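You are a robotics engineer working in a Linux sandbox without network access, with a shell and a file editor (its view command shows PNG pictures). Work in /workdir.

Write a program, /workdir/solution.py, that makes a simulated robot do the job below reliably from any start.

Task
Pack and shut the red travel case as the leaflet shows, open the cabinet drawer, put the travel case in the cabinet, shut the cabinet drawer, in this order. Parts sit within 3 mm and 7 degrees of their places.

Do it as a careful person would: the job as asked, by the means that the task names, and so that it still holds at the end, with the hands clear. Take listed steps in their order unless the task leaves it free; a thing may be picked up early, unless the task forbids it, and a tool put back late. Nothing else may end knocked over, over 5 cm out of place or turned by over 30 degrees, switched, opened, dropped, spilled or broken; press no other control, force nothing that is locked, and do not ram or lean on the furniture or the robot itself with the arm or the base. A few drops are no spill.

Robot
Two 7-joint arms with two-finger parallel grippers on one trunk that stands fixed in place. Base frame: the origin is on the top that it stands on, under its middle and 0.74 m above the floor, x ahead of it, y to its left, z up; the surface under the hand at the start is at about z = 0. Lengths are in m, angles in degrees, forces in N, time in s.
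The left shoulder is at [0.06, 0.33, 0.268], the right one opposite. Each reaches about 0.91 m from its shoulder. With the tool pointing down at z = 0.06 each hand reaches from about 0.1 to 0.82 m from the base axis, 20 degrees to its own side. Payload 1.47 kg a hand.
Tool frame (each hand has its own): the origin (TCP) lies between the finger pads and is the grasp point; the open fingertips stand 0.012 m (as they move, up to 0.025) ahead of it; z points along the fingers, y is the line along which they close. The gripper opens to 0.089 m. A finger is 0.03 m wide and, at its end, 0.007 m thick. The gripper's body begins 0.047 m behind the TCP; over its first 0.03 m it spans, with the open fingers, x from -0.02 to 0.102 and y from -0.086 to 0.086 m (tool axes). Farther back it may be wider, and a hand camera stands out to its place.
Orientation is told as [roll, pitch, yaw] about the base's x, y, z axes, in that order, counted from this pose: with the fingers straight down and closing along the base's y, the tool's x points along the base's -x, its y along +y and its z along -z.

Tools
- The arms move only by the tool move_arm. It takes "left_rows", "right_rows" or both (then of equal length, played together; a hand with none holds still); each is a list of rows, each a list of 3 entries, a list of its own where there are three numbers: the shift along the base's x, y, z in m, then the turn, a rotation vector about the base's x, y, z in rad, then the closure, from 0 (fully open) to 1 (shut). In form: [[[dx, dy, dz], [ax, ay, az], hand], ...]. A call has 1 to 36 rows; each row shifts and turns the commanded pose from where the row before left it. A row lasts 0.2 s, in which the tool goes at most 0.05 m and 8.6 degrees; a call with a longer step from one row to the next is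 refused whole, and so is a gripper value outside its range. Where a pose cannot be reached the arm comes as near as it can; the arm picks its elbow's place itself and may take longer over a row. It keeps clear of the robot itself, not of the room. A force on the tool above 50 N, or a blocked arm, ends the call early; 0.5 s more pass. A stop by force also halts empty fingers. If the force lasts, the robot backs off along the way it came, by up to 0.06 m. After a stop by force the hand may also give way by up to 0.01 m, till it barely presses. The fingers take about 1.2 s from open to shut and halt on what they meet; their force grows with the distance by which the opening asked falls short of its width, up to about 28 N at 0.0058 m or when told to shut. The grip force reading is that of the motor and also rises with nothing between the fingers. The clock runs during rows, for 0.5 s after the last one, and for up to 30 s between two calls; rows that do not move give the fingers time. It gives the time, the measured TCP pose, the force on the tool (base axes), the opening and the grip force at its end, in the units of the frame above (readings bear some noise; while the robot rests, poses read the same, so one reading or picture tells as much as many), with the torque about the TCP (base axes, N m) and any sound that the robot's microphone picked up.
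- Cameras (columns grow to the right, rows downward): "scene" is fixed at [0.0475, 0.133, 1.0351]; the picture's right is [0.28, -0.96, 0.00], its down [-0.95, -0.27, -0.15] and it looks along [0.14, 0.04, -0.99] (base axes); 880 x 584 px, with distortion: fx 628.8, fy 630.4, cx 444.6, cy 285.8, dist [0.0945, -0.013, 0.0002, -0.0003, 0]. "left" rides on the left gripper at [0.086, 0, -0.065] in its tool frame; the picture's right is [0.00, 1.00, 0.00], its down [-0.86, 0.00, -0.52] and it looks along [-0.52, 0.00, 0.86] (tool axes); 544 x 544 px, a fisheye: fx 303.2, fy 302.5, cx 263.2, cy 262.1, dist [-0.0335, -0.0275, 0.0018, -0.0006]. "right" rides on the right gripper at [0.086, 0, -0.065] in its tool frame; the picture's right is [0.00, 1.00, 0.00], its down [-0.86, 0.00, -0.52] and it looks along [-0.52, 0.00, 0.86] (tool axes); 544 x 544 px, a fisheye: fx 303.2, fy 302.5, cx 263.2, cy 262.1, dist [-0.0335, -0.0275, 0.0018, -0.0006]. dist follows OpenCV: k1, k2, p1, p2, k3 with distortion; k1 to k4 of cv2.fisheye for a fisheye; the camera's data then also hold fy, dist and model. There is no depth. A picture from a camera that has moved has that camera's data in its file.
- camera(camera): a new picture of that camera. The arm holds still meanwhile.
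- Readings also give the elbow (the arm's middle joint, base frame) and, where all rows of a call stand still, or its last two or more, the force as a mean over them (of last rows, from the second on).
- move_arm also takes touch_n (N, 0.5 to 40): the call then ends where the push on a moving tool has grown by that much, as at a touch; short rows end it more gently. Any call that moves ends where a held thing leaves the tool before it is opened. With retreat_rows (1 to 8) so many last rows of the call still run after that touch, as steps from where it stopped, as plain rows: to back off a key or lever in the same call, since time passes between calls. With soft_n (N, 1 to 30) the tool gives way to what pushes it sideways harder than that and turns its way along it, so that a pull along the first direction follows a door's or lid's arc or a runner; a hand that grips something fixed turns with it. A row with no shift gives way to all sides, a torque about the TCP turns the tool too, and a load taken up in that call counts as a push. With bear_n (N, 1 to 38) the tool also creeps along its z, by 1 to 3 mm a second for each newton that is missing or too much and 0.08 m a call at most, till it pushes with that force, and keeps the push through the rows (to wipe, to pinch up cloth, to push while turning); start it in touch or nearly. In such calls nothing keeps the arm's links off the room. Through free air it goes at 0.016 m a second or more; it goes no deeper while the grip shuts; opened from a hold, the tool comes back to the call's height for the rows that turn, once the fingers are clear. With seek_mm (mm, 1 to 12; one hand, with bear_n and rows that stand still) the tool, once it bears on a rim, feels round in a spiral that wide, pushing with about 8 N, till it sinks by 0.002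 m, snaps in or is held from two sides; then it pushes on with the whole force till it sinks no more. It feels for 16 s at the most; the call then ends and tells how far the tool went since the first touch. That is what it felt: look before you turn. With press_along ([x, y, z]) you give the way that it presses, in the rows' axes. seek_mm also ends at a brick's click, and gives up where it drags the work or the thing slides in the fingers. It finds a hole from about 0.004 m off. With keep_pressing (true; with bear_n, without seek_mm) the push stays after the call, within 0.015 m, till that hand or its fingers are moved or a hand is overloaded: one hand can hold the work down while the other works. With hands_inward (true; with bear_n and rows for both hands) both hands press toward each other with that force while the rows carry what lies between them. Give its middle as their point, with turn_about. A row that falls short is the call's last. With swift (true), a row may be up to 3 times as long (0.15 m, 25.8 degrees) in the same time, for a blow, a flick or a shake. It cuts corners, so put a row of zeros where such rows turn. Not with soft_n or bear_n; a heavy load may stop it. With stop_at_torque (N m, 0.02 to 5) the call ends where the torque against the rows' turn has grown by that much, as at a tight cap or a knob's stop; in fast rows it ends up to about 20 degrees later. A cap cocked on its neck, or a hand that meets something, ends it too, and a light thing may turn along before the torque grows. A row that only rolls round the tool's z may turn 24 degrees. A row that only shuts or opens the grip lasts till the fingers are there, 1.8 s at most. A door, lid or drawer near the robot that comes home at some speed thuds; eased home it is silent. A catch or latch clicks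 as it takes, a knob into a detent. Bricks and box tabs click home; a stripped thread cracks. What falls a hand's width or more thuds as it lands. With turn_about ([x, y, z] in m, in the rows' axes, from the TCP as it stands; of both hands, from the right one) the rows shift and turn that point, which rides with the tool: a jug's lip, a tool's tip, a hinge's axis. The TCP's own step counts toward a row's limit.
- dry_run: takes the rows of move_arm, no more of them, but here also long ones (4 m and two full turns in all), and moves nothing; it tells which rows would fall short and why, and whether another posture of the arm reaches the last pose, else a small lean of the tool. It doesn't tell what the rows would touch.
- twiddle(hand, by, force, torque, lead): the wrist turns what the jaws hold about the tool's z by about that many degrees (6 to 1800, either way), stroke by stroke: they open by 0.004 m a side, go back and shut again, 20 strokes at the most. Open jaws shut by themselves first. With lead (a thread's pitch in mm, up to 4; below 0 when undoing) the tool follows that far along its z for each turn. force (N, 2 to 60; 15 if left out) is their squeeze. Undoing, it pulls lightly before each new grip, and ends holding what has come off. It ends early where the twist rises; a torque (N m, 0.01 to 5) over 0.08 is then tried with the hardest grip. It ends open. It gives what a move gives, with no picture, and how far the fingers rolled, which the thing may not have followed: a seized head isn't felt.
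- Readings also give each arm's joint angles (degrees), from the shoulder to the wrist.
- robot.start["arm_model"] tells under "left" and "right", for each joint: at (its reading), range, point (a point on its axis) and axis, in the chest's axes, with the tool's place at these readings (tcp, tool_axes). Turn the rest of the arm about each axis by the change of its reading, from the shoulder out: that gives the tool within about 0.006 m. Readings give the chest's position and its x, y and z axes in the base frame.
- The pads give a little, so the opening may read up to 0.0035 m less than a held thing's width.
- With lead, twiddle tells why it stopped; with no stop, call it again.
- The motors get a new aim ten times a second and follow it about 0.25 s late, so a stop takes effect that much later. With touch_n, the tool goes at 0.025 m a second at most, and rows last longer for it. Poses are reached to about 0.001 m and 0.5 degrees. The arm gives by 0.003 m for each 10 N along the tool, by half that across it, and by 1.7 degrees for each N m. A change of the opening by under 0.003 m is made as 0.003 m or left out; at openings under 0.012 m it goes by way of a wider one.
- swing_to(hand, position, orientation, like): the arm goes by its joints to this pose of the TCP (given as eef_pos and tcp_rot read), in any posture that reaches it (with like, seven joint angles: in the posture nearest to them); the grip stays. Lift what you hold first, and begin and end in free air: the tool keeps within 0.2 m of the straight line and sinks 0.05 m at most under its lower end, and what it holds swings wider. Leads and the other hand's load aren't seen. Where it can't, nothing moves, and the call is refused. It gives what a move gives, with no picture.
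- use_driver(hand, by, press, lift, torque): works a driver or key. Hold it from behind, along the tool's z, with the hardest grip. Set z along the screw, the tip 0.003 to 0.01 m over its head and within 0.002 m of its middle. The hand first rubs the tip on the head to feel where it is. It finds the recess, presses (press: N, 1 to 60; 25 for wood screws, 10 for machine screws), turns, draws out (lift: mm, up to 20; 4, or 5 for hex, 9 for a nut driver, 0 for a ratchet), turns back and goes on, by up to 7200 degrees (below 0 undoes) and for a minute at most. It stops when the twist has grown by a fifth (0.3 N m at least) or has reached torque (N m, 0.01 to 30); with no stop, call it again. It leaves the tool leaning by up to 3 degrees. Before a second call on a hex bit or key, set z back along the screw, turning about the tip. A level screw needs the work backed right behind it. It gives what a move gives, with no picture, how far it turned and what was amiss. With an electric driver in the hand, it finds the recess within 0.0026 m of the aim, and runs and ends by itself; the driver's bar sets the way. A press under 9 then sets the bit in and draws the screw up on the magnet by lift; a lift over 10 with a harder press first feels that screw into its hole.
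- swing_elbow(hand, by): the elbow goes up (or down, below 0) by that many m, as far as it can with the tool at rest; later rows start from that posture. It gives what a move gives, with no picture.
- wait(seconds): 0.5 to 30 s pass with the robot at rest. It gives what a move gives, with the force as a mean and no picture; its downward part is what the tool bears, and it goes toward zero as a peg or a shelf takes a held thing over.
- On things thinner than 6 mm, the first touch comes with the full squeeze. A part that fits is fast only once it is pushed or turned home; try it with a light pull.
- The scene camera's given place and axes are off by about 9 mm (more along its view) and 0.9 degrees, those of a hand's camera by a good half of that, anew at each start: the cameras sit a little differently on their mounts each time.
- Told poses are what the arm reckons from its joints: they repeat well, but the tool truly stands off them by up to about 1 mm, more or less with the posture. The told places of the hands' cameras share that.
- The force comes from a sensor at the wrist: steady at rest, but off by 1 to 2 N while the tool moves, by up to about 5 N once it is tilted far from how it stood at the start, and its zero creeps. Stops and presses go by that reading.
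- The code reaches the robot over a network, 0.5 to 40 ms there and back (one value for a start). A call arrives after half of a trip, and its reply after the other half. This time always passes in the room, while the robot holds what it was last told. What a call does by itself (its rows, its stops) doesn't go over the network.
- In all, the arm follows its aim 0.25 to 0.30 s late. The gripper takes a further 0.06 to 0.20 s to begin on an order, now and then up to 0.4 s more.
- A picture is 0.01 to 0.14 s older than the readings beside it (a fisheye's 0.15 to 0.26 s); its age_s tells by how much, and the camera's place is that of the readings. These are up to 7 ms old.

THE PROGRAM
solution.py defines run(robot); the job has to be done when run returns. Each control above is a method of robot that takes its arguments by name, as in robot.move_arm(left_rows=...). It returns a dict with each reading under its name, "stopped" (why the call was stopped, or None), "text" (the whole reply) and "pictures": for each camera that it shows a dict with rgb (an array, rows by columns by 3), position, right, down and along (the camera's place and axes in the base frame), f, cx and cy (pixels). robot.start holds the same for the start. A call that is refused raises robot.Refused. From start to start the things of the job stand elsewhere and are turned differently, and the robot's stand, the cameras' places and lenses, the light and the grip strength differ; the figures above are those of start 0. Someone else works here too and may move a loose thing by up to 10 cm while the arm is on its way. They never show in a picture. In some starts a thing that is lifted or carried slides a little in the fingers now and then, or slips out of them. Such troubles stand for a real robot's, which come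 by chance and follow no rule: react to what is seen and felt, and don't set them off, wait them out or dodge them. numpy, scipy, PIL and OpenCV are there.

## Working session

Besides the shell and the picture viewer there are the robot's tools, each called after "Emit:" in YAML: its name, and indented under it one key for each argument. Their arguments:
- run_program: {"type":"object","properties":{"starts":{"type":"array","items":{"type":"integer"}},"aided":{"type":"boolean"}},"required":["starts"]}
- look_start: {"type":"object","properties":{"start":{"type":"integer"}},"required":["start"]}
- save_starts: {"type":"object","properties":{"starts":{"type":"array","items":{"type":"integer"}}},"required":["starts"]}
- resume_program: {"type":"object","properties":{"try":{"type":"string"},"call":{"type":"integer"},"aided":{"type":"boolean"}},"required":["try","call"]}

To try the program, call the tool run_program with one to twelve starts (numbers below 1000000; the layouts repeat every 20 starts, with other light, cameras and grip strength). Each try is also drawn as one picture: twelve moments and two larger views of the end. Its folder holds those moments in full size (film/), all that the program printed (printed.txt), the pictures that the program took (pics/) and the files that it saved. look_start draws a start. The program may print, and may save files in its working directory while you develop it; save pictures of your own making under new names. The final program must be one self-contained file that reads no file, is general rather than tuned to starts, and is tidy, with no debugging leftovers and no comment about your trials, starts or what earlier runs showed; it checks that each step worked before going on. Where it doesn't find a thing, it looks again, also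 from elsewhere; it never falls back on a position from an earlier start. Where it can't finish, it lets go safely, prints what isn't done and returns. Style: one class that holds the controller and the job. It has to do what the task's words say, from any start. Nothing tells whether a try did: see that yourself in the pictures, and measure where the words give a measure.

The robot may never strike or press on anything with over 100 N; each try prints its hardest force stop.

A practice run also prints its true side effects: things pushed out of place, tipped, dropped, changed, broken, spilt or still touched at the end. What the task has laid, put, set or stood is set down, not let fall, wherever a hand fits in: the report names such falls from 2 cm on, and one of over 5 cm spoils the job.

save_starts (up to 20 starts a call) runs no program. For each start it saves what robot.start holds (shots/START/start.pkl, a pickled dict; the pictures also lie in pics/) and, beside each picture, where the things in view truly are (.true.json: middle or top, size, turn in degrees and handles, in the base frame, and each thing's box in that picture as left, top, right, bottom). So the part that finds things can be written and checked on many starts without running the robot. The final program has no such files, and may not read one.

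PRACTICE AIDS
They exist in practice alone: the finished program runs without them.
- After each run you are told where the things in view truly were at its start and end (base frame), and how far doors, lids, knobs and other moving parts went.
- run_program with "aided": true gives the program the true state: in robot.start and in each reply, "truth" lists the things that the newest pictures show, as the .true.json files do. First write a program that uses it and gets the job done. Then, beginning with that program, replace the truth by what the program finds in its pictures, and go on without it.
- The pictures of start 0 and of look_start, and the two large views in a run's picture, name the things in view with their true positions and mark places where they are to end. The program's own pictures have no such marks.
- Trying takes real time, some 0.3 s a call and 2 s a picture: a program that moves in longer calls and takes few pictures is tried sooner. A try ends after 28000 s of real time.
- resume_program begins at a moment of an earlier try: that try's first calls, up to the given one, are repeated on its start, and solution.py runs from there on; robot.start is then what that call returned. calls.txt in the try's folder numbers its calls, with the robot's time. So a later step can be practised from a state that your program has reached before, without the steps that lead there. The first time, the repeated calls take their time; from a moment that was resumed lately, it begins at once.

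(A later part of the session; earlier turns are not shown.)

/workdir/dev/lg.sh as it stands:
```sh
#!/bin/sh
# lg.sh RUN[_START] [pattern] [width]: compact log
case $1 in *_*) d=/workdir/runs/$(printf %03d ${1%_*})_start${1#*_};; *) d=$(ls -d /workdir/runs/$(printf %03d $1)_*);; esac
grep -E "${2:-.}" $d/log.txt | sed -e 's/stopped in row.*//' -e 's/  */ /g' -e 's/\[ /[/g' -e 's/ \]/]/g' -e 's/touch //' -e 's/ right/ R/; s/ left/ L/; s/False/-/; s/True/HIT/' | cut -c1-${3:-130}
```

Emit:
run_program:
  starts: [80,83,85,88,86,72,73,74,75,77,78,79]
  aided: true

```text
start 80: the program ran to its end; ended at 1003 s after 699 calls; force stops 0; side effects: none; picture: runs/080_start80/film.png
truly, at the start (base frame, m): travel case middle [0.162, 0.135, 0.007], turned 154.0 degrees; knurled cuticle pusher middle [0.143, -0.052, 0.02], turned -118.0 degrees; brass ear pick middle [0.228, -0.097, 0.02], turned -118.0 degrees; pocket nail file middle [0.172, -0.067, 0.02], turned -118.0 degrees; fingernail clipper middle [0.115, -0.037, 0.021], turned -118.0 degrees; slant tweezers middle [0.256, -0.112, 0.021], turned -118.0 degrees; toenail clipper middle [0.2, -0.082, 0.022], turned -118.0 degrees; cabinet drawer middle [0.366, 0.438, 0.034], slid to 0.0 (shut 0.0, open 0.135); manicure leaflet middle [0.57, 0.03, 0.133], turned -88.0 degrees; one drawer cabinet middle [0.394, 0.429, 0.046], turned -108.0 degrees; toenail clipper elastic middle [0.188, 0.139, 0.008], slid to -0.0 (shut 0.0, open 0.004); slant tweezers elastic middle [0.181, 0.124, 0.007], slid to -0.0 (shut 0.0, open 0.004); fingernail clipper elastic middle [0.174, 0.11, 0.007], slid to -0.0 (shut 0.0, open 0.004); pocket nail file elastic middle [0.163, 0.088, 0.009], slid to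 -0.0 (shut 0.0, open 0.004); brass ear pick elastic middle [0.156, 0.073, 0.009], slid to -0.0 (shut 0.0, open 0.004); knurled cuticle pusher elastic middle [0.149, 0.058, 0.009], slid to -0.0 (shut 0.0, open 0.004)
truly, at the end (base frame, m): cabinet drawer middle [0.366, 0.438, 0.034], slid to 0.0 (shut 0.0, open 0.135); one drawer cabinet middle [0.393, 0.429, 0.046], turned -107.0 degrees
truly, parts that move: cabinet drawer slides from 0 (shut) to 135 (open) mm: 0 at the start, 0 to 135 on the way, 0 at the end; toenail clipper elastic slides from 0 (shut) to 4 (open) mm: -0 at the start, -0 to 0.4 on the way, 0.3 at the end; slant tweezers elastic slides from 0 (shut) to 4 (open) mm: -0 at the start, -0 to 0.5 on the way, 0.4 at the end; fingernail clipper elastic slides from 0 (shut) to 4 (open) mm: -0 at the start, -0 to 0.5 on the way, 0.3 at the end; pocket nail file elastic slides from 0 (shut) to 4 (open) mm: -0 at the start, -0 to 0.7 on the way, 0.3 at the end; brass ear pick elastic slides from 0 (shut) to 4 (open) mm: -0 at the start, -0 to 0.3 on the way, 0.3 at the end; knurled cuticle pusher elastic slides from 0 (shut) to 4 (open) mm: -0 at the start, -0 to 0.3 on the way, 0.3 at the end; travel case lid turns from 0 (shut) to 180 (open) degrees: 180 at the start, -0 to 181 on the way, -0 at the end
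Done.

start 83: the program ran to its end; ended at 898 s after 609 calls; force stops 0; side effects: none; picture: runs/080_start83/film.png
truly, at the start (base frame, m): travel case middle [0.315, 0.017, 0.007], turned 7.0 degrees; knurled cuticle pusher middle [0.314, -0.146, 0.02], turned -121.0 degrees; brass ear pick middle [0.396, -0.196, 0.02], turned -121.0 degrees; pocket nail file middle [0.341, -0.163, 0.02], turned -121.0 degrees; fingernail clipper middle [0.286, -0.129, 0.021], turned -121.0 degrees; slant tweezers middle [0.423, -0.213, 0.021], turned -121.0 degrees; toenail clipper middle [0.368, -0.179, 0.022], turned -121.0 degrees; cabinet drawer middle [0.47, 0.379, 0.034], slid to 0.0 (shut 0.0, open 0.135); manicure leaflet middle [0.603, -0.066, 0.133], turned -94.0 degrees; tool rest middle [0.355, -0.171, 0.009], turned -121.0 degrees; one drawer cabinet middle [0.499, 0.382, 0.046], turned -84.0 degrees; toenail clipper elastic middle [0.296, -0.001, 0.008], slid to -0.0 (shut 0.0, open 0.004); slant tweezers elastic middle [0.294, 0.016, 0.007], slid to -0.0 (shut 0.0, open 0.004); fingernail clipper elastic middle [0.292, 0.031, 0.007], slid to -0.0 (shut 0.0, open 0.004); pocket nail file elastic middle [0.289, 0.056, 0.009], slid to -0.0 (shut 0.0, open 0.004); travel case lid middle [0.309, 0.075, 0.004], turned to 180.0 degrees (shut 0.0, open 180.0)
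truly, at the end (base frame, m): travel case middle [0.467, 0.38, 0.03], turned -84.0 degrees; cabinet drawer middle [0.47, 0.379, 0.034], slid to -0.0 (shut 0.0, open 0.135); travel case lid middle [0.467, 0.38, 0.046], turned to -0.0 degrees (shut 0.0, open 180.0); one drawer cabinet middle [0.499, 0.382, 0.046], turned -84.0 degrees
truly, parts that move: cabinet drawer slides from 0 (shut) to 135 (open) mm: 0 at the start, 0 to 134.4 on the way, -0 at the end; toenail clipper elastic slides from 0 (shut) to 4 (open) mm: -0 at the start, -0 to 0.5 on the way, 0.4 at the end; slant tweezers elastic slides from 0 (shut) to 4 (open) mm: -0 at the start, -0 to 0.5 on the way, 0.4 at the end; fingernail clipper elastic slides from 0 (shut) to 4 (open) mm: -0 at the start, -0 to 0.5 on the way, 0.4 at the end; pocket nail file elastic slides from 0 (shut) to 4 (open) mm: -0 at the start, -0 to 0.3 on the way, 0.3 at the end; travel case lid turns from 0 (shut) to 180 (open) degrees: 180 at the start, -0 to 181 on the way, -0 at the end; knurled cuticle pusher elastic slides from 0 (shut) to 4 (open) mm: -0 at the start, -0 to 0.3 on the way, 0.3 at the end; brass ear pick elastic slides from 0 (shut) to 4 (open) mm: -0 at the start, -0 to 0.3 on the way, 0.3 at the end
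Done.

start 85: the program ran to its end; ended at 1100 s after 750 calls; force stops 0; side effects: none; picture: runs/080_start85/film.png
truly, at the start (base frame, m): travel case middle [0.358, -0.07, 0.007], turned 7.0 degrees; knurled cuticle pusher middle [0.301, -0.208, 0.02], turned -91.0 degrees; brass ear pick middle [0.397, -0.21, 0.02], turned -91.0 degrees; pocket nail file middle [0.333, -0.208, 0.02], turned -91.0 degrees; fingernail clipper middle [0.269, -0.207, 0.021], turned -91.0 degrees; slant tweezers middle [0.429, -0.21, 0.021], turned -91.0 degrees; toenail clipper middle [0.365, -0.209, 0.022], turned -91.0 degrees; cabinet drawer middle [0.425, 0.261, 0.034], slid to 0.0 (shut 0.0, open 0.135); one drawer cabinet middle [0.454, 0.26, 0.046], turned -93.0 degrees; tool rest middle [0.349, -0.209, 0.009], turned -91.0 degrees; toenail clipper elastic middle [0.338, -0.088, 0.008], slid to -0.0 (shut 0.0, open 0.004); manicure leaflet middle [0.656, -0.149, 0.133], turned -100.0 degrees; slant tweezers elastic middle [0.336, -0.072, 0.007], slid to -0.0 (shut 0.0, open 0.004); fingernail clipper elastic middle [0.334, -0.056, 0.007], slid to -0.0 (shut 0.0, open 0.004); pocket nail file elastic middle [0.331, -0.032, 0.009], slid to -0.0 (shut 0.0, open 0.004); knurled cuticle pusher elastic middle [0.326, 0.001, 0.009], slid to -0.0 (shut 0.0, open 0.004)
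truly, at the end (base frame, m): cabinet drawer middle [0.425, 0.262, 0.034], slid to 0.0 (shut 0.0, open 0.135)
truly, parts that move: cabinet drawer slides from 0 (shut) to 135 (open) mm: 0 at the start, 0 to 135 on the way, 0 at the end; toenail clipper elastic slides from 0 (shut) to 4 (open) mm: -0 at the start, -0 to 0.4 on the way, 0.3 at the end; slant tweezers elastic slides from 0 (shut) to 4 (open) mm: -0 at the start, -0 to 0.5 on the way, 0.4 at the end; fingernail clipper elastic slides from 0 (shut) to 4 (open) mm: -0 at the start, -0 to 0.4 on the way, 0.2 at the end; pocket nail file elastic slides from 0 (shut) to 4 (open) mm: -0 at the start, -0 to 0.3 on the way, 0.3 at the end; knurled cuticle pusher elastic slides from 0 (shut) to 4 (open) mm: -0 at the start, -0 to 0.3 on the way, 0.3 at the end; travel case lid turns from 0 (shut) to 180 (open) degrees: 180 at the start, -0 to 181 on the way, -0 at the end; brass ear pick elastic slides from 0 (shut) to 4 (open) mm: -0 at the start, -0 to 0.3 on the way, 0.3 at the end
Done.

start 88: the program ran to its end; ended at 1470 s after 973 calls; force stops 0; side effects: none; picture: runs/080_start88/film.png
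truly, at the start (base frame, m): travel case middle [0.304, -0.028, 0.007], turned -74.0 degrees; knurled cuticle pusher middle [0.235, -0.201, 0.02], turned -83.0 degrees; brass ear pick middle [0.33, -0.189, 0.02], turned -83.0 degrees; pocket nail file middle [0.266, -0.197, 0.02], turned -83.0 degrees; fingernail clipper middle [0.203, -0.205, 0.021], turned -83.0 degrees; slant tweezers middle [0.362, -0.185, 0.021], turned -83.0 degrees; toenail clipper middle [0.298, -0.193, 0.022], turned -83.0 degrees; cabinet drawer middle [0.401, 0.362, 0.034], slid to 0.0 (shut 0.0, open 0.135); manicure leaflet middle [0.534, -0.071, 0.133], turned -81.0 degrees; travel case lid middle [0.36, -0.012, 0.004], turned to 180.0 degrees (shut 0.0, open 180.0); one drawer cabinet middle [0.429, 0.356, 0.046], turned -102.0 degrees; knurled cuticle pusher elastic middle [0.37, 0.013, 0.009], slid to -0.0 (shut 0.0, open 0.004); brass ear pick elastic middle [0.354, 0.009, 0.009], slid to -0.0 (shut 0.0, open 0.004); pocket nail file elastic middle [0.338, 0.005, 0.009], slid to -0.0 (shut 0.0, open 0.004); fingernail clipper elastic middle [0.315, -0.002, 0.007], slid to -0.0 (shut 0.0, open 0.004); slant tweezers elastic middle [0.299, -0.006, 0.007], slid to -0.0 (shut 0.0, open 0.004)
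truly, at the end (base frame, m): cabinet drawer middle [0.4, 0.361, 0.034], slid to 0.0 (shut 0.0, open 0.135); one drawer cabinet middle [0.428, 0.355, 0.046], turned -101.0 degrees
truly, parts that move: cabinet drawer slides from 0 (shut) to 135 (open) mm: 0 at the start, 0 to 135 on the way, 0 at the end; travel case lid turns from 0 (shut) to 180 (open) degrees: 180 at the start, -0 to 181 on the way, -0 at the end; knurled cuticle pusher elastic slides from 0 (shut) to 4 (open) mm: -0 at the start, -0 to 0.3 on the way, 0.3 at the end; brass ear pick elastic slides from 0 (shut) to 4 (open) mm: -0 at the start, -0 to 0.3 on the way, 0.3 at the end; pocket nail file elastic slides from 0 (shut) to 4 (open) mm: -0 at the start, -0 to 0.3 on the way, 0.3 at the end; fingernail clipper elastic slides from 0 (shut) to 4 (open) mm: -0 at the start, -0 to 0.4 on the way, 0.3 at the end; slant tweezers elastic slides from 0 (shut) to 4 (open) mm: -0 at the start, -0 to 0.5 on the way, 0.4 at the end; toenail clipper elastic slides from 0 (shut) to 4 (open) mm: -0 at the start, -0 to 0.4 on the way, 0.3 at the end
make room to work: the right arm stopped: stopped in row 1 (right hand): the held thing left the tool; the commanded pose is now the measured one
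Done.

start 86: the program ran to its end; ended at 937 s after 630 calls; force stops 0; side effects: none; picture: runs/080_start86/film.png
truly, at the start (base frame, m): travel case middle [0.406, -0.07, 0.007], turned -4.0 degrees; knurled cuticle pusher middle [0.311, -0.305, 0.02], turned -81.0 degrees; brass ear pick middle [0.406, -0.29, 0.02], turned -81.0 degrees; pocket nail file middle [0.342, -0.3, 0.02], turned -81.0 degrees; fingernail clipper middle [0.279, -0.31, 0.021], turned -81.0 degrees; slant tweezers middle [0.437, -0.285, 0.021], turned -81.0 degrees; toenail clipper middle [0.374, -0.295, 0.022], turned -81.0 degrees; cabinet drawer middle [0.367, 0.246, 0.034], slid to 0.0 (shut 0.0, open 0.135); one drawer cabinet middle [0.391, 0.23, 0.046], turned -124.0 degrees; knurled cuticle pusher elastic middle [0.389, 0.006, 0.009], slid to -0.0 (shut 0.0, open 0.004); brass ear pick elastic middle [0.388, -0.011, 0.009], slid to -0.0 (shut 0.0, open 0.004); pocket nail file elastic middle [0.387, -0.027, 0.009], slid to -0.0 (shut 0.0, open 0.004); travel case lid middle [0.41, -0.012, 0.004], turned to 180.0 degrees (shut 0.0, open 180.0); fingernail clipper elastic middle [0.385, -0.052, 0.007], slid to -0.0 (shut 0.0, open 0.004); slant tweezers elastic middle [0.384, -0.068, 0.007], slid to -0.0 (shut 0.0, open 0.004); toenail clipper elastic middle [0.383, -0.084, 0.008], slid to -0.0 (shut 0.0, open 0.004)
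truly, at the end (base frame, m): cabinet drawer middle [0.366, 0.246, 0.034], slid to -0.0 (shut 0.0, open 0.135)
truly, parts that move: cabinet drawer slides from 0 (shut) to 135 (open) mm: 0 at the start, 0 to 135 on the way, -0 at the end; knurled cuticle pusher elastic slides from 0 (shut) to 4 (open) mm: -0 at the start, -0 to 0.3 on the way, 0.3 at the end; brass ear pick elastic slides from 0 (shut) to 4 (open) mm: -0 at the start, -0 to 0.3 on the way, 0.3 at the end; pocket nail file elastic slides from 0 (shut) to 4 (open) mm: -0 at the start, -0 to 0.3 on the way, 0.3 at the end; travel case lid turns from 0 (shut) to 180 (open) degrees: 180 at the start, -0 to 181 on the way, -0 at the end; fingernail clipper elastic slides from 0 (shut) to 4 (open) mm: -0 at the start, -0 to 0.5 on the way, 0.4 at the end; slant tweezers elastic slides from 0 (shut) to 4 (open) mm: -0 at the start, -0 to 0.5 on the way, 0.4 at the end; toenail clipper elastic slides from 0 (shut) to 4 (open) mm: -0 at the start, -0 to 0.5 on the way, 0.4 at the end
pack the nail file: the left hand missed the case
Done.

start 72: the program ran to its end; ended at 931 s after 627 calls; force stops 0; side effects: none; picture: runs/080_start72/film.png
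truly, at the start (base frame, m): travel case middle [0.395, -0.098, 0.007], turned -122.0 degrees; knurled cuticle pusher middle [0.308, -0.299, 0.02], turned -82.0 degrees; brass ear pick middle [0.403, -0.286, 0.02], turned -82.0 degrees; pocket nail file middle [0.34, -0.294, 0.02], turned -82.0 degrees; fingernail clipper middle [0.276, -0.303, 0.021], turned -82.0 degrees; slant tweezers middle [0.435, -0.281, 0.021], turned -82.0 degrees; toenail clipper middle [0.372, -0.29, 0.022], turned -82.0 degrees; cabinet drawer middle [0.427, 0.239, 0.034], slid to 0.0 (shut 0.0, open 0.135); one drawer cabinet middle [0.452, 0.225, 0.046], turned -119.0 degrees; toenail clipper elastic middle [0.394, -0.071, 0.008], slid to -0.0 (shut 0.0, open 0.004); slant tweezers elastic middle [0.408, -0.08, 0.007], slid to -0.0 (shut 0.0, open 0.004); fingernail clipper elastic middle [0.421, -0.088, 0.007], slid to -0.0 (shut 0.0, open 0.004); pocket nail file elastic middle [0.442, -0.101, 0.009], slid to -0.0 (shut 0.0, open 0.004); travel case lid middle [0.445, -0.128, 0.004], turned to 180.0 degrees (shut 0.0, open 180.0); brass ear pick elastic middle [0.456, -0.109, 0.009], slid to -0.0 (shut 0.0, open 0.004); knurled cuticle pusher elastic middle [0.47, -0.118, 0.009], slid to -0.0 (shut 0.0, open 0.004)
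truly, at the end (base frame, m): cabinet drawer middle [0.425, 0.238, 0.034], slid to 0.0 (shut 0.0, open 0.135)
truly, parts that move: cabinet drawer slides from 0 (shut) to 135 (open) mm: 0 at the start, 0 to 135 on the way, 0 at the end; toenail clipper elastic slides from 0 (shut) to 4 (open) mm: -0 at the start, -0 to 0.4 on the way, 0.3 at the end; slant tweezers elastic slides from 0 (shut) to 4 (open) mm: -0 at the start, -0 to 0.5 on the way, 0.4 at the end; fingernail clipper elastic slides from 0 (shut) to 4 (open) mm: -0 at the start, -0 to 0.4 on the way, 0.3 at the end; pocket nail file elastic slides from 0 (shut) to 4 (open) mm: -0 at the start, -0 to 0.3 on the way, 0.3 at the end; travel case lid turns from 0 (shut) to 180 (open) degrees: 180 at the start, -0 to 181 on the way, -0 at the end; brass ear pick elastic slides from 0 (shut) to 4 (open) mm: -0 at the start, -0 to 0.3 on the way, 0.3 at the end; knurled cuticle pusher elastic slides from 0 (shut) to 4 (open) mm: -0 at the start, -0 to 0.3 on the way, 0.3 at the end
Done.

start 73: the program ran to its end; ended at 1442 s after 999 calls; force stops 0; side effects: none; picture: runs/080_start73/film.png
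truly, at the start (base frame, m): travel case middle [0.217, -0.016, 0.007], turned 0.0 degrees; knurled cuticle pusher middle [0.36, -0.211, 0.02], turned -95.0 degrees; brass ear pick middle [0.456, -0.22, 0.02], turned -95.0 degrees; pocket nail file middle [0.392, -0.214, 0.02], turned -95.0 degrees; fingernail clipper middle [0.328, -0.208, 0.021], turned -95.0 degrees; slant tweezers middle [0.488, -0.222, 0.021], turned -95.0 degrees; toenail clipper middle [0.424, -0.217, 0.022], turned -95.0 degrees; cabinet drawer middle [0.388, 0.283, 0.034], slid to 0.0 (shut 0.0, open 0.135); one drawer cabinet middle [0.416, 0.288, 0.046], turned -80.0 degrees; tool rest middle [0.408, -0.215, 0.009], turned -95.0 degrees; manicure leaflet middle [0.643, -0.111, 0.133], turned -95.0 degrees; travel case lid middle [0.217, 0.042, 0.004], turned to 180.0 degrees (shut 0.0, open 180.0); knurled cuticle pusher elastic middle [0.195, 0.058, 0.009], slid to -0.0 (shut 0.0, open 0.004); brass ear pick elastic middle [0.195, 0.042, 0.009], slid to -0.0 (shut 0.0, open 0.004); pocket nail file elastic middle [0.195, 0.025, 0.009], slid to -0.0 (shut 0.0, open 0.004); fingernail clipper elastic middle [0.195, 0.001, 0.007], slid to -0.0 (shut 0.0, open 0.004)
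truly, at the end (base frame, m): cabinet drawer middle [0.388, 0.284, 0.034], slid to 0.0 (shut 0.0, open 0.135)
truly, parts that move: cabinet drawer slides from 0 (shut) to 135 (open) mm: 0 at the start, 0 to 135 on the way, 0 at the end; travel case lid turns from 0 (shut) to 180 (open) degrees: 180 at the start, -0 to 181 on the way, -0 at the end; knurled cuticle pusher elastic slides from 0 (shut) to 4 (open) mm: -0 at the start, -0 to 0.3 on the way, 0.3 at the end; brass ear pick elastic slides from 0 (shut) to 4 (open) mm: -0 at the start, -0 to 0.3 on the way, 0.3 at the end; pocket nail file elastic slides from 0 (shut) to 4 (open) mm: -0 at the start, -0 to 0.3 on the way, 0.3 at the end; fingernail clipper elastic slides from 0 (shut) to 4 (open) mm: -0 at the start, -0 to 0.4 on the way, 0.2 at the end; toenail clipper elastic slides from 0 (shut) to 4 (open) mm: -0 at the start, -0 to 0.5 on the way, 0.4 at the end; slant tweezers elastic slides from 0 (shut) to 4 (open) mm: -0 at the start, -0 to 0.5 on the way, 0.4 at the end
pack the fingernail clipper: the fingernail clipper does not go into its place
Done.

start 74: the program ran to its end; ended at 1252 s after 842 calls; force stops 0; side effects: none; picture: runs/080_start74/film.png
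truly, at the start (base frame, m): travel case middle [0.437, -0.074, 0.007], turned 136.0 degrees; knurled cuticle pusher middle [0.399, -0.261, 0.02], turned -126.0 degrees; brass ear pick middle [0.477, -0.317, 0.02], turned -126.0 degrees; pocket nail file middle [0.425, -0.28, 0.02], turned -126.0 degrees; fingernail clipper middle [0.374, -0.242, 0.021], turned -126.0 degrees; slant tweezers middle [0.503, -0.336, 0.021], turned -126.0 degrees; toenail clipper middle [0.451, -0.298, 0.022], turned -126.0 degrees; cabinet drawer middle [0.41, 0.275, 0.034], slid to 0.0 (shut 0.0, open 0.135); one drawer cabinet middle [0.439, 0.273, 0.046], turned -94.0 degrees; knurled cuticle pusher elastic middle [0.401, -0.143, 0.009], slid to -0.0 (shut 0.0, open 0.004); brass ear pick elastic middle [0.412, -0.131, 0.009], slid to -0.0 (shut 0.0, open 0.004); pocket nail file elastic middle [0.424, -0.119, 0.009], slid to -0.0 (shut 0.0, open 0.004); travel case lid middle [0.397, -0.116, 0.004], turned to 180.0 degrees (shut 0.0, open 180.0); fingernail clipper elastic middle [0.441, -0.102, 0.007], slid to -0.0 (shut 0.0, open 0.004); slant tweezers elastic middle [0.452, -0.09, 0.007], slid to -0.0 (shut 0.0, open 0.004); toenail clipper elastic middle [0.464, -0.079, 0.008], slid to -0.0 (shut 0.0, open 0.004)
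truly, at the end (base frame, m): travel case middle [0.407, 0.274, 0.03], turned -94.0 degrees; cabinet drawer middle [0.41, 0.275, 0.034], slid to -0.0 (shut 0.0, open 0.135)
truly, parts that move: cabinet drawer slides from 0 (shut) to 135 (open) mm: 0 at the start, 0 to 135 on the way, -0 at the end; knurled cuticle pusher elastic slides from 0 (shut) to 4 (open) mm: -0 at the start, -0 to 0.3 on the way, 0.3 at the end; brass ear pick elastic slides from 0 (shut) to 4 (open) mm: -0 at the start, -0 to 0.3 on the way, 0.3 at the end; pocket nail file elastic slides from 0 (shut) to 4 (open) mm: -0 at the start, -0 to 0.3 on the way, 0.3 at the end; travel case lid turns from 0 (shut) to 180 (open) degrees: 180 at the start, -0 to 181 on the way, -0 at the end; fingernail clipper elastic slides from 0 (shut) to 4 (open) mm: -0 at the start, -0 to 0.4 on the way, 0.3 at the end; slant tweezers elastic slides from 0 (shut) to 4 (open) mm: -0 at the start, -0 to 0.4 on the way, 0.4 at the end; toenail clipper elastic slides from 0 (shut) to 4 (open) mm: -0 at the start, -0 to 0.4 on the way, 0.3 at the end
Done.

start 75: the program ran to its end; ended at 1204 s after 792 calls; force stops 0; side effects: none; picture: runs/080_start75/film.png
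truly, at the start (base frame, m): travel case middle [0.253, -0.006, 0.007], turned -152.0 degrees; knurled cuticle pusher middle [0.147, -0.209, 0.02], turned -72.0 degrees; brass ear pick middle [0.238, -0.178, 0.02], turned -72.0 degrees; pocket nail file middle [0.177, -0.199, 0.02], turned -72.0 degrees; fingernail clipper middle [0.116, -0.219, 0.021], turned -72.0 degrees; slant tweezers middle [0.268, -0.168, 0.021], turned -72.0 degrees; toenail clipper middle [0.208, -0.189, 0.022], turned -72.0 degrees; cabinet drawer middle [0.413, 0.275, 0.034], slid to 0.0 (shut 0.0, open 0.135); one drawer cabinet middle [0.439, 0.287, 0.046], turned -65.0 degrees; manicure leaflet middle [0.572, -0.166, 0.133], turned -96.0 degrees; knurled cuticle pusher elastic middle [0.307, -0.061, 0.009], slid to -0.0 (shut 0.0, open 0.004); toenail clipper elastic middle [0.265, 0.019, 0.008], slid to -0.0 (shut 0.0, open 0.004); slant tweezers elastic middle [0.272, 0.004, 0.007], slid to -0.0 (shut 0.0, open 0.004); fingernail clipper elastic middle [0.28, -0.01, 0.007], slid to -0.0 (shut 0.0, open 0.004); brass ear pick elastic middle [0.299, -0.047, 0.009], slid to -0.0 (shut 0.0, open 0.004); pocket nail file elastic middle [0.291, -0.032, 0.009], slid to -0.0 (shut 0.0, open 0.004)
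truly, at the end (base frame, m): travel case middle [0.409, 0.274, 0.03], turned -66.0 degrees; cabinet drawer middle [0.413, 0.275, 0.034], slid to -0.0 (shut 0.0, open 0.135)
truly, parts that move: cabinet drawer slides from 0 (shut) to 135 (open) mm: 0 at the start, 0 to 135 on the way, -0 at the end; knurled cuticle pusher elastic slides from 0 (shut) to 4 (open) mm: -0 at the start, -0 to 0.3 on the way, 0.3 at the end; toenail clipper elastic slides from 0 (shut) to 4 (open) mm: -0 at the start, -0 to 0.4 on the way, 0.3 at the end; slant tweezers elastic slides from 0 (shut) to 4 (open) mm: -0 at the start, -0 to 0.5 on the way, 0.4 at the end; fingernail clipper elastic slides from 0 (shut) to 4 (open) mm: -0 at the start, -0 to 0.4 on the way, 0.3 at the end; brass ear pick elastic slides from 0 (shut) to 4 (open) mm: -0 at the start, -0 to 0.3 on the way, 0.3 at the end; pocket nail file elastic slides from 0 (shut) to 4 (open) mm: -0 at the start, -0 to 0.3 on the way, 0.3 at the end; travel case lid turns from 0 (shut) to 180 (open) degrees: 180 at the start, -0 to 181 on the way, -0 at the end
pack the tweezers: the right arm stopped: stopped in row 15 (right hand): the held thing left the tool; the commanded pose is now the measured one
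Done.

start 77: the program ran to its end; ended at 965 s after 628 calls; force stops 0; side effects: none; picture: runs/080_start77/film.png
truly, at the start (base frame, m): travel case middle [0.221, -0.103, 0.007], turned -1.0 degrees; knurled cuticle pusher middle [0.262, -0.216, 0.02], turned -124.0 degrees; brass ear pick middle [0.341, -0.27, 0.02], turned -124.0 degrees; pocket nail file middle [0.288, -0.234, 0.02], turned -124.0 degrees; fingernail clipper middle [0.236, -0.197, 0.021], turned -124.0 degrees; slant tweezers middle [0.368, -0.288, 0.021], turned -124.0 degrees; toenail clipper middle [0.315, -0.252, 0.022], turned -124.0 degrees; cabinet drawer middle [0.425, 0.082, 0.034], slid to 0.0 (shut 0.0, open 0.135); one drawer cabinet middle [0.454, 0.082, 0.046], turned -90.0 degrees; tool rest middle [0.302, -0.243, 0.009], turned -124.0 degrees; manicure leaflet middle [0.673, -0.199, 0.133], turned -86.0 degrees; travel case lid middle [0.223, -0.045, 0.004], turned to 180.0 degrees (shut 0.0, open 180.0); knurled cuticle pusher elastic middle [0.201, -0.028, 0.009], slid to -0.0 (shut 0.0, open 0.004); brass ear pick elastic middle [0.201, -0.045, 0.009], slid to -0.0 (shut 0.0, open 0.004); pocket nail file elastic middle [0.2, -0.061, 0.009], slid to -0.0 (shut 0.0, open 0.004); fingernail clipper elastic middle [0.2, -0.085, 0.007], slid to -0.0 (shut 0.0, open 0.004)
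truly, at the end (base frame, m): cabinet drawer middle [0.425, 0.082, 0.034], slid to -0.0 (shut 0.0, open 0.135)
truly, parts that move: cabinet drawer slides from 0 (shut) to 135 (open) mm: 0 at the start, 0 to 135 on the way, -0 at the end; travel case lid turns from 0 (shut) to 180 (open) degrees: 180 at the start, -0 to 181 on the way, -0 at the end; knurled cuticle pusher elastic slides from 0 (shut) to 4 (open) mm: -0 at the start, -0 to 0.3 on the way, 0.3 at the end; brass ear pick elastic slides from 0 (shut) to 4 (open) mm: -0 at the start, -0 to 0.3 on the way, 0.3 at the end; pocket nail file elastic slides from 0 (shut) to 4 (open) mm: -0 at the start, -0 to 0.3 on the way, 0.3 at the end; fingernail clipper elastic slides from 0 (shut) to 4 (open) mm: -0 at the start, -0 to 0.5 on the way, 0.4 at the end; slant tweezers elastic slides from 0 (shut) to 4 (open) mm: -0 at the start, -0 to 0.5 on the way, 0.4 at the end; toenail clipper elastic slides from 0 (shut) to 4 (open) mm: -0 at the start, -0 to 0.4 on the way, 0.3 at the end
Done.

start 78: the program ran to its end; ended at 1188 s after 755 calls; force stops 0; side effects: none; picture: runs/080_start78/film.png
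truly, at the start (base frame, m): travel case middle [0.162, -0.029, 0.007], turned 146.0 degrees; knurled cuticle pusher middle [0.118, -0.198, 0.02], turned -88.0 degrees; brass ear pick middle [0.214, -0.195, 0.02], turned -88.0 degrees; pocket nail file middle [0.15, -0.197, 0.02], turned -88.0 degrees; fingernail clipper middle [0.086, -0.199, 0.021], turned -88.0 degrees; slant tweezers middle [0.246, -0.194, 0.021], turned -88.0 degrees; toenail clipper middle [0.182, -0.196, 0.022], turned -88.0 degrees; cabinet drawer middle [0.329, 0.202, 0.034], slid to 0.0 (shut 0.0, open 0.135); manicure leaflet middle [0.534, -0.217, 0.133], turned -97.0 degrees; one drawer cabinet middle [0.358, 0.199, 0.046], turned -97.0 degrees; tool rest middle [0.166, -0.196, 0.009], turned -88.0 degrees; pocket nail file elastic middle [0.157, -0.076, 0.009], slid to -0.0 (shut 0.0, open 0.004); fingernail clipper elastic middle [0.171, -0.055, 0.007], slid to -0.0 (shut 0.0, open 0.004); brass ear pick elastic middle [0.148, -0.089, 0.009], slid to -0.0 (shut 0.0, open 0.004); slant tweezers elastic middle [0.18, -0.042, 0.007], slid to -0.0 (shut 0.0, open 0.004); knurled cuticle pusher elastic middle [0.139, -0.103, 0.009], slid to -0.0 (shut 0.0, open 0.004)
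truly, at the end (base frame, m): cabinet drawer middle [0.329, 0.203, 0.034], slid to 0.0 (shut 0.0, open 0.135)
truly, parts that move: cabinet drawer slides from 0 (shut) to 135 (open) mm: 0 at the start, 0 to 135 on the way, 0 at the end; pocket nail file elastic slides from 0 (shut) to 4 (open) mm: -0 at the start, -0 to 0.3 on the way, 0.3 at the end; fingernail clipper elastic slides from 0 (shut) to 4 (open) mm: -0 at the start, -0 to 0.4 on the way, 0.3 at the end; brass ear pick elastic slides from 0 (shut) to 4 (open) mm: -0 at the start, -0 to 0.3 on the way, 0.3 at the end; slant tweezers elastic slides from 0 (shut) to 4 (open) mm: -0 at the start, -0 to 0.5 on the way, 0.4 at the end; knurled cuticle pusher elastic slides from 0 (shut) to 4 (open) mm: -0 at the start, -0 to 0.3 on the way, 0.3 at the end; toenail clipper elastic slides from 0 (shut) to 4 (open) mm: -0 at the start, -0 to 0.4 on the way, 0.3 at the end; travel case lid turns from 0 (shut) to 180 (open) degrees: 180 at the start, -0 to 181 on the way, -0 at the end
Done.

start 79: the program ran to its end; ended at 1436 s after 970 calls; force stops 0; side effects: none; picture: runs/080_start79/film.png
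truly, at the start (base frame, m): travel case middle [0.27, -0.119, 0.007], turned -21.0 degrees; knurled cuticle pusher middle [0.213, -0.263, 0.02], turned -86.0 degrees; brass ear pick middle [0.309, -0.256, 0.02], turned -86.0 degrees; pocket nail file middle [0.245, -0.261, 0.02], turned -86.0 degrees; fingernail clipper middle [0.181, -0.266, 0.021], turned -86.0 degrees; slant tweezers middle [0.341, -0.254, 0.021], turned -86.0 degrees; toenail clipper middle [0.277, -0.259, 0.022], turned -86.0 degrees; cabinet drawer middle [0.436, 0.198, 0.034], slid to 0.0 (shut 0.0, open 0.135); one drawer cabinet middle [0.465, 0.197, 0.046], turned -93.0 degrees; manicure leaflet middle [0.54, -0.189, 0.133], turned -78.0 degrees; tool rest middle [0.261, -0.26, 0.009], turned -86.0 degrees; knurled cuticle pusher elastic middle [0.276, -0.042, 0.009], slid to -0.0 (shut 0.0, open 0.004); travel case lid middle [0.29, -0.065, 0.004], turned to 180.0 degrees (shut 0.0, open 180.0); brass ear pick elastic middle [0.27, -0.057, 0.009], slid to -0.0 (shut 0.0, open 0.004); pocket nail file elastic middle [0.264, -0.072, 0.009], slid to -0.0 (shut 0.0, open 0.004); fingernail clipper elastic middle [0.255, -0.095, 0.007], slid to -0.0 (shut 0.0, open 0.004)
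truly, at the end (base frame, m): cabinet drawer middle [0.436, 0.198, 0.034], slid to -0.0 (shut 0.0, open 0.135)
truly, parts that move: cabinet drawer slides from 0 (shut) to 135 (open) mm: 0 at the start, 0 to 135 on the way, -0 at the end; knurled cuticle pusher elastic slides from 0 (shut) to 4 (open) mm: -0 at the start, -0 to 0.3 on the way, 0.3 at the end; travel case lid turns from 0 (shut) to 180 (open) degrees: 180 at the start, -0 to 181 on the way, -0 at the end; brass ear pick elastic slides from 0 (shut) to 4 (open) mm: -0 at the start, -0 to 0.3 on the way, 0.3 at the end; pocket nail file elastic slides from 0 (shut) to 4 (open) mm: -0 at the start, -0 to 0.3 on the way, 0.3 at the end; fingernail clipper elastic slides from 0 (shut) to 4 (open) mm: -0 at the start, -0 to 0.5 on the way, 0.4 at the end; toenail clipper elastic slides from 0 (shut) to 4 (open) mm: -0 at the start, -0 to 0.4 on the way, 0.3 at the end; slant tweezers elastic slides from 0 (shut) to 4 (open) mm: -0 at the start, -0 to 0.5 on the way, 0.4 at the end
pack the nail file: the nail file does not go into its place
Done.
```

```bash
cd /workdir && cat dev/t17.py | head -40; python dev/t17.py 80 2>&1 | tail -30
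```

```text
# t17.py RUN..: last seen lie vs the true lie averaged over the later pictures
import sys,glob,pickle,re,numpy as np
np.set_printoptions(precision=1,suppress=True,linewidth=200)
exec(open('dev/a_head.py').read()); exec(open('dev/b_geo.py').read())
R={}; out=[]
for a in sys.argv[1:]:
  for d in sorted(glob.glob('runs/%03d_start*'%int(a))):
    last={}; n=0
    for l in open(d+'/log.txt'):
        m=re.match(r'  pic (\d+)',l)
        if m: n=int(m[1])
        m=re.match(r'  lie_of (.*) \[(.*)\]',l)
        if m: last[m[1]]=(n,np.array(m[2].split(),float))
    true={}
    for f in sorted(glob.glob(d+'/v*.pkl')):
        T=pickle.load(open(f,'rb'))[-1]; l=T.get('travel case lid'); k=int(f[-7:-4])
        if not l or l['centre'][2]>.0075: continue
        g=lambda v: np.r_[1000*np.array(v['centre'][:2]),v['yaw']]; h=shifted(g(T['travel case']),0,29.3)
        for t in TOOLS:
            if t.name in last and k>=last[t.name][0]:
                v=[v for k_,v in T.items() if k_.endswith(t.name)][0]; x,y=local(h,g(v))
                true.setdefault(t.name,[]).append([x-LOOP_X,y-t.lane,wrap(v['yaw']-h[2])])
    s=d[5:]
    for t in TOOLS:
        if t.name not in true: continue
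        tr=np.mean(true[t.name],0); se=last[t.name][1]-[LOOP_X,t.lane,0]
        s+=' | %4.1f/%4.1f %4.1f/%4.1f%s'%(se[0],tr[0],se[1],tr[1],'!' if np.hypot(*tr[:2])>2.3 else ' ')
        R.setdefault(t.name,[]).append(np.r_[se,tr]); out.append((d,t.name,last[t.name][0],se,tr))
    print(s)
for k,v in R.items():
    v=np.array(v); print('%-20s'%k,'true',v[:,3:].mean(0),v[:,3:].std(0),'true-seen',(v[:,3:]-v[:,:3]).mean(0),(v[:,3:]-v[:,:3]).std(0))
pickle.dump(out,open('/tmp/lies.pkl','wb'))
080_start72 |  0.0/-0.3  0.4/ 0.4  |  0.0/ 0.3 -0.4/-0.8  |  1.2/ 0.6  1.2/ 0.9  |  1.2/ 1.0  0.8/-0.0  |  0.8/ 1.1  1.6/ 1.1  |  1.2/ 1.4  0.0/ 0.2 
080_start73 |  0.0/ 0.8  0.4/ 0.2  |  0.0/ 1.1 -0.4/-1.1  |  1.2/ 1.7  0.8/ 1.2  |  1.6/ 1.8 -0.8/-0.6  |  0.4/ 0.8  0.0/-0.6  |  1.2/ 1.8  1.2/ 0.9 
080_start74 |  0.8/ 1.9  0.8/-0.2  |  0.8/ 1.0 -0.5/-1.4  |  1.2/ 1.4  1.2/ 0.2  |  1.2/ 1.7  0.0/-0.7  |  1.2/ 1.9  0.0/-1.0  |  1.6/ 2.2 -0.4/-0.5 
080_start75 | -0.4/-0.9  0.8/ 0.8  |  0.8/ 1.3 -0.4/-0.3  | -0.4/ 0.5  0.8/ 1.2  |  0.8/ 1.4 -0.4/-1.1  |  1.2/ 1.5  0.4/-0.7  |  0.0/ 0.7  0.0/-0.9 
080_start77 | -1.2/-0.9  0.8/ 0.8  |  0.4/ 0.7 -1.2/-1.1  | -1.6/-1.5  0.8/ 0.3  |  0.4/ 0.7  0.0/-0.4  |  1.2/ 0.8 -0.4/-1.5  |  0.0/-0.0  0.4/-0.3 
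080_start78 |  1.2/ 1.6  1.2/ 1.1  |  1.2/ 1.9  0.4/-0.1  |  0.4/ 0.5  0.8/ 0.8  |  1.6/ 1.4 -0.4/-0.7  |  1.2/ 0.3  0.8/ 0.2  |  0.4/ 0.6  0.8/ 0.5 
080_start79 | -0.8/-1.3  0.8/ 0.9  |  1.2/ 1.7 -0.8/-1.3  |  0.0/-0.2 -0.5/-0.9  |  0.0/ 0.2 -0.4/-1.0  |  1.6/ 1.8  0.0/-0.7  |  0.8/ 1.2  0.4/ 0.0 
080_start80 |  0.0/ 0.9  1.2/ 0.0  |  0.4/ 0.9 -0.4/-1.0  | -1.2/-1.1  0.8/ 0.5  |  0.4/ 0.5 -0.8/-1.7  |  1.2/ 0.9  0.0/-0.8  |  0.0/ 0.4  0.4/-0.3 
080_start83 | -1.6/-1.8  0.8/ 0.6  |  0.0/ 0.6 -0.8/-1.2  | -0.4/ 0.7  0.8/ 0.5  | -0.4/-0.1 -0.4/-1.2  |  0.4/ 1.0  0.0/-1.4  | -0.4/ 0.7  0.4/-0.2 
080_start85 |  0.4/ 0.5  0.0/ 0.9  |  1.2/ 2.1 -1.2/-0.9  |  0.8/ 1.3  0.8/ 0.6  |  1.6/ 2.1  0.0/-0.3  |  1.2/ 1.5 -0.4/-0.7  |  0.4/-0.0 -0.4/-0.3 
080_start86 | -2.0/-1.4  0.4/ 0.7  |  0.4/ 0.3 -0.8/-0.5  |  0.4/ 1.1  0.5/ 0.4  |  0.0/-0.4  0.4/-0.1  |  0.4/-0.0 -0.4/ 0.0  |  0.8/ 0.6  0.0/-0.7 
080_start88 |  1.2/ 0.6  1.2/-0.1  |  0.8/ 0.6 -0.4/-1.3  |  1.2/ 1.0  0.8/ 0.3  |  1.2/ 1.2 -0.8/-1.8  |  0.8/ 0.3 -0.4/-1.5  |  0.0/-0.3  0.4/-0.7 
cuticle pusher       true [-0.   0.5 -0.6] [1.2 0.4 1.1] true-seen [ 0.2 -0.2  0.2] [0.6 0.6 0.5]
ear pick             true [ 1.  -0.9  0.1] [0.6 0.4 1. ] true-seen [ 0.4 -0.3  0.3] [0.4 0.4 0.3]
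nail file            true [0.5 0.5 1.6] [0.9 0.5 1.7] true-seen [ 0.2 -0.2  0.2] [0.5 0.4 0.5]
fingernail clipper   true [ 1.  -0.8  0.1] [0.7 0.5 0.4] true-seen [ 0.2 -0.6  0.1] [0.3 0.3 0.4]
toenail clipper      true [ 1.  -0.6  0.2] [0.6 0.7 0.4] true-seen [ 0.  -0.7 -0.1] [0.5 0.5 0.5]
tweezers             true [ 0.8 -0.2  0. ] [0.7 0.5 0.4] true-seen [ 0.3 -0.4 -0.2] [0.4 0.4 0.4]
```

```bash
cd /workdir && dev/lg.sh 80_73 "^==|lie_of|true lie|drag|^[a-z]" 120 | sed -n '/== 8/,/== 9/p'; echo; dev/lg.sh 80_79 "^==|lie_of|true lie|drag|^[a-z]" 120 | sed -n '/== 7/,/== 8/p'
```

```text
== 8 pack the fingernail clipper call 389 t=572 real 393
 true lie [17.9 -16.8 7.]
 lie_of fingernail clipper [17.1 -16.4 7.]
 true lie [9.3 -16.2 4.]
 lie_of fingernail clipper [9.2 -15.4 5.]
 true lie [9.3 -16.2 4.]
 lie_of fingernail clipper [9.2 -15.5 4.]
 true lie [9.3 -16.2 4.]
 lie_of fingernail clipper [9.2 -15.5 4.]
 true lie [9.9 -15.5 4.]
 lie_of fingernail clipper [9.2 -15. 5.]
 true lie [9.3 -16.2 5.]
 lie_of fingernail clipper [8.9 -14.8 5.]
 true lie [-16.9 -13.6 0.]
 lie_of fingernail clipper [-17.6 -13.5 0.]
 true lie [-18.3 -13.7 1.]
 lie_of fingernail clipper [-19.2 -13.1 0.]
pack the fingernail clipper: the fingernail clipper does not go into its place
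== 8 pack the fingernail clipper call 593 t=861 real 554
 true lie [-20.5 -13.3 1.]
 lie_of fingernail clipper [-21.2 -13.1 0.]
== 9 pack the toenail clipper call 597 t=864 real 556

== 7 pack the nail file call 237 t=368 real 283
 true lie [10.1 15.8 5.]
 lie_of nail file [10.4 16.6 5.]
 true lie [-20.7 12. 8.]
 lie_of nail file [-21.3 12.6 8.]
 true lie [-21.7 11.8 8.]
 lie_of nail file [-21.6 12.2 8.]
 true lie [-20.7 12. 8.]
 lie_of nail file [-21.2 12.2 8.]
 true lie [-22.4 11.4 8.]
 lie_of nail file [-22. 12.4 7.5]
 drag None
 true lie [-22.6 12.4 8.]
 lie_of nail file [-22.4 12.3 7.5]
 drag None
 true lie [-20.4 11.8 7.]
 lie_of nail file [-20.4 12.3 7.]
 true lie [-21.4 11.6 7.]
 lie_of nail file [-21.2 11.9 6.5]
pack the nail file: the nail file does not go into its place
== 7 pack the nail file call 445 t=686 real 454
 true lie [-21.4 11.6 6.]
 lie_of nail file [-21.6 11.8 6.]
 true lie [-22.4 11.4 5.]
 lie_of nail file [-22. 11.8 5.]
== 8 pack the fingernail clipper call 473 t=725 real 477
```

```bash
cd /workdir && dev/lg.sh 80_73 "." 150 | sed -n '/== 8/,/does not go/p' | grep -v "match case\|fit case\|MOVED" | head -90
```

```text
== 8 pack the fingernail clipper call 389 t=572 real 393
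 pic 47 R [324.8 -237.7 90.2 -95. -0.4 -0.1] j [33 -24 -15 164 -10 39 -57] t=582
 match fingernail clipper [325.8 -207.3 -95.] d [-1.2 -1.6 0.] 0.69
 match fingernail clipper [325.6 -208.9 85.] d [-0.4 1.6 0.] 0.52
 TRUE fingernail clipper [328. -208. 21.] -95.0 tilt 0
 unlike 0.000
 R - [323.6 -235.2 47.3 -95. 0. 0.] off [0.3 -0. 0.2] F [-0.7 0.9 0.4] gap 24.0 
 R HIT [322.9 -234.8 42.9 -95. 0. 0.] off [-0.4 0.4 4.8] F [-0.7 1. 0.4] gap 24.0 
 closed R [323.5 -237.8 45.2 -95.1 0. 0.] gap 9.9 grip 28.1 F [-0.6 1. 0.2] j [34 -14 -17 167 -9 26 -59]
 pic 48 R [277.3 -43.4 64.1 -140.4 -0.2 -0.2] j [44 -2 8 151 1 31 12] t=595
 match fingernail clipper [301.8 -22.1 -140.4] d [-2.4 -0.8 0.] 0.58
 tip_in_hand fingernail clipper [58.4 -0.8 27.4]
 R HIT [310.1 -38.3 45.3 -140.4 -10. -0.2] off [-0.3 0.5 4.4] F [-1. 0.8 0.6] gap 9.9 
 R - [317. -33.6 42.6 -140.4 -10. 0.4] off [0.5 0.1 1.] F [-0.7 1. 2.1] gap 9.9 
 pic 49 R [286.2 -30.7 71.6 -160.7 18. 0.2] j [34 -6 18 158 -33 15 65] t=607
 match fingernail clipper [331.8 -16. -134.1] d [17.1 -4.1 7.] 0.79
 true lie [17.9 -16.8 7.]
 lie_of fingernail clipper [17.1 -16.4 7.]
 closed R [297.9 -35.1 44.7 129. 0.4 0.] gap 0.0 grip 21.8 F [-0.5 1.1 0.3] j [33 4 17 147 -3 28 104]
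 L HIT [418.9 33. 32.7 -140.9 -25.1 0.] off [0.6 0.2 5.6] F [0.2 0.4 0.5] gap 58.1 
 pic 50 R [298. -35.1 44.7 129. 0.4 0.] j [33 4 17 147 -3 28 104] t=623
 R - [298.2 -36.2 29.8 129. -0.1 0.2] off [-0.2 -0.7 -0.1] F [-0.5 1.1 0.3] gap 0.0 
 R HIT [313.9 -24.2 29.4 128.9 -0.1 0.1] off [-19.5 -15.2 -0.5] F [-1. 0.5 0.5] gap 0.0 
 pic 51 R [312.3 41.9 72. 128.9 18.1 0.1] j [44 16 18 124 -28 51 133] t=642
 match fingernail clipper [341.4 -9.9 -136.3] d [9.2 -3.1 5.] 0.78
 true lie [9.3 -16.2 4.]
 lie_of fingernail clipper [9.2 -15.4 5.]
 L HIT [422. 34.4 32.8 -141.4 -25. -0.1] off [0.6 0. 5.7] F [-0.4 0.2 1.1] gap 58.1 
 pic 52 R [306.6 -29. 45.2 128.5 0.2 -0.1] j [31 5 18 145 -4 28 105] t=656
 R - [307.8 -29.2 29.5 128.5 0.2 0.] off [0.2 -0.6 -0.4] F [-0.5 0.7 0.3] gap 0.0 
 R HIT [316.6 -22.9 29.2 128.6 0.3 0.5] off [-20. -15.9 -0.7] F [-0.7 0.8 0.5] gap 0.0 
 pic 53 R [315.8 44.4 72. 128.9 17.4 -0.3] j [43 16 19 124 -28 50 133] t=674
 match fingernail clipper [344. -8.3 -137.4] d [9.2 -3.2 4.] 0.78
 true lie [9.3 -16.2 4.]
 lie_of fingernail clipper [9.2 -15.5 4.]
 L HIT [424.7 35.6 32.9 -141.7 -25. -0.1] off [0.6 -0.1 5.8] F [-0.3 0.1 0.6] gap 58.1 
 pic 54 R [308.9 -26. 45.6 128.6 -0.2 -0.4] j [30 6 19 145 -4 28 104] t=687
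 R - [309.7 -26. 29.8 128.6 -0.1 0.1] off [0.2 0.2 -0.1] F [-0.7 0.8 0.1] gap 0.0 
 R HIT [318.3 -20. 29.5 128.7 -0.1 0.2] off [-20.8 -14.7 -0.4] F [-0.8 1. 0.3] gap 0.0 
 pic 55 R [318.1 45.9 72.3 128.5 18.1 -0.4] j [43 17 19 123 -29 51 134] t=705
 match fingernail clipper [346.9 -6. -137.6] d [9.2 -3.2 4.] 0.77
 true lie [9.3 -16.2 4.]
 lie_of fingernail clipper [9.2 -15.5 4.]
 L HIT [428.3 36.9 32.7 -141.6 -24.8 -0.1] off [1.2 -0.9 5.6] F [-0.1 0.1 0.5] gap 58.1 
 pic 56 R [312. -23.7 45.3 128.6 0.2 -0.1] j [30 7 19 144 -5 29 106] t=718
 R - [311.7 -23.7 30.1 128.6 0.2 -0.1] off [-0.5 0.3 0.2] F [-0.5 1. 0.7] gap 0.0 
 R HIT [321.9 -17.3 29.2 128.6 0.3 0.5] off [-19.9 -14.2 -0.7] F [-0.9 1. 0.5] gap 0.0 
 pic 57 R [320.2 48.1 72.1 128.5 17.9 -0.5] j [43 17 19 123 -29 51 134] t=736
 match fingernail clipper [351. -4.4 -136.5] d [9.2 -2.7 5.] 0.78
 true lie [9.9 -15.5 4.]
 lie_of fingernail clipper [9.2 -15. 5.]
 L HIT [430.8 39.8 33.1 -141.4 -24.8 0.] off [-0. -0.2 6.] F [0.1 -0.4 0.1] gap 58.1 
 pic 58 R [316.5 -23.1 45.1 128.6 0. -0.4] j [29 7 20 143 -5 28 105] t=749
 R - [316.1 -23.5 30.1 128.6 0.1 0.1] off [-0.8 -0.5 0.2] F [-0.4 1.2 0.5] gap 0.0 
 R HIT [325.8 -16.9 29.6 128.5 0.1 0.1] off [-19.7 -15.9 -0.3] F [-0.6 1. 0.4] gap 0.0 
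 pic 59 R [324.1 51.3 71.4 128.6 18. -0.2] j [43 18 19 121 -29 51 133] t=767
 match fingernail clipper [354.3 -2.4 -136.7] d [8.9 -2.5 5.] 0.78
 true lie [9.3 -16.2 5.]
 lie_of fingernail clipper [8.9 -14.8 5.]
 L HIT [433.7 41.9 33.1 -141.7 -25. 0.] off [-0.2 0.2 6.] F [-0.2 0. 0.2] gap 58.1 
 pic 60 R [320.2 -20.1 45. 128.3 0.1 -0.2] j [28 8 20 142 -6 29 106] t=781
 R - [319.8 -21.2 29.7 128.3 0.1 -0.2] off [-0.5 -0.2 -0.2] F [-0.7 1. 0.5] gap 0.0 
 R - [347.6 0.8 29.2 128.3 0.1 0.] off [-0.9 -0.2 -0.7] F [-1. 0.7 0.5] gap 0.0 
 pic 61 R [327.3 52.9 71.1 128.3 18.1 0.1] j [44 19 18 120 -28 52 133] t=800
 match fingernail clipper [376.2 13.8 -141.9] d [-17.6 -1.2 0.] 0.57
 true lie [-16.9 -13.6 0.]
 lie_of fingernail clipper [-17.6 -13.5 0.]
 L HIT [434. 43.4 32.8 -142. -24.8 0.2] off [-0.4 1.2 5.7] F [-0.2 0.1 0.5] gap 58.1 
 pic 62 R [341.2 -2.5 45.3 128.2 0. 0.1] j [29 12 19 136 -7 31 106] t=814
 R - [341.2 -4.1 29.9 128.1 0. 0.2] off [0.5 -1. -0.] F [-0.8 1.5 0.3] gap 0.0 
 R - [349.5 0.1 30.2 128.2 0. 0.2] off [0.4 -1.2 0.3] F [-1.2 1.1 0.6] gap 0.0 
 pic 63 R [329. 51.9 71.2 128. 18. 0.1] j [44 19 17 120 -28 52 133] t=830
 match fingernail clipper [377.7 14.1 -141.8] d [-19.2 -0.8 0.] 0.58
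 true lie [-18.3 -13.7 1.]
 lie_of fingernail clipper [-19.2 -13.1 0.]
 L HIT [434.6 42.4 32.8 -141.6 -25. -0.2] off [0.3 0.5 5.7] F [-0.1 -0.1 0.4] gap 58.1 
 pic 64 R [342. -2. 45.1 127.9 -0.1 0.1] j [29 12 19 136 -7 31 107] t=844
 R - [342.5 -3.1 29.4 128.3 -0.1 0.1] off [0.4 -0.6 -0.5] F [-1.1 1.2 0.4] gap 0.0 
 R - [350.1 2. 29.4 128.3 -0.1 0.1] off [-0.5 -0.7 -0.5] F [-1.4 1.3 0.4] gap 0.0 
pack the fingernail clipper: the fingernail clipper does not go into its place
== 8 pack the fingernail clipper call 593 t=861 real 554
 pic 65 R [328.4 53. 72.1 128.2 18.1 0.] j [40 19 22 120 -30 53 134] t=864
 match fingernail clipper [379.3 15.6 -141.9] d [-21.2 -0.8 0.] 0.55
 true lie [-20.5 -13.3 1.]
 lie_of fingernail clipper [-21.2 -13.1 0.]
== 9 pack the toenail clipper call 597 t=864 real 556
 pic 66 R [419.2 -252.4 90. -95.2 0.3 -0.1] j [20 -5 -8 148 0 36 -72] t=872
 match toenail clipper [421.9 -214.9 -95.] d [-2. -1.2 0.] 0.72
 match toenail clipper [420.8 -227.3 85.] d [-10.4 1.2 0.] 0.57
 TRUE toenail clipper [424. -216. 22.] -95.0 tilt 0
```

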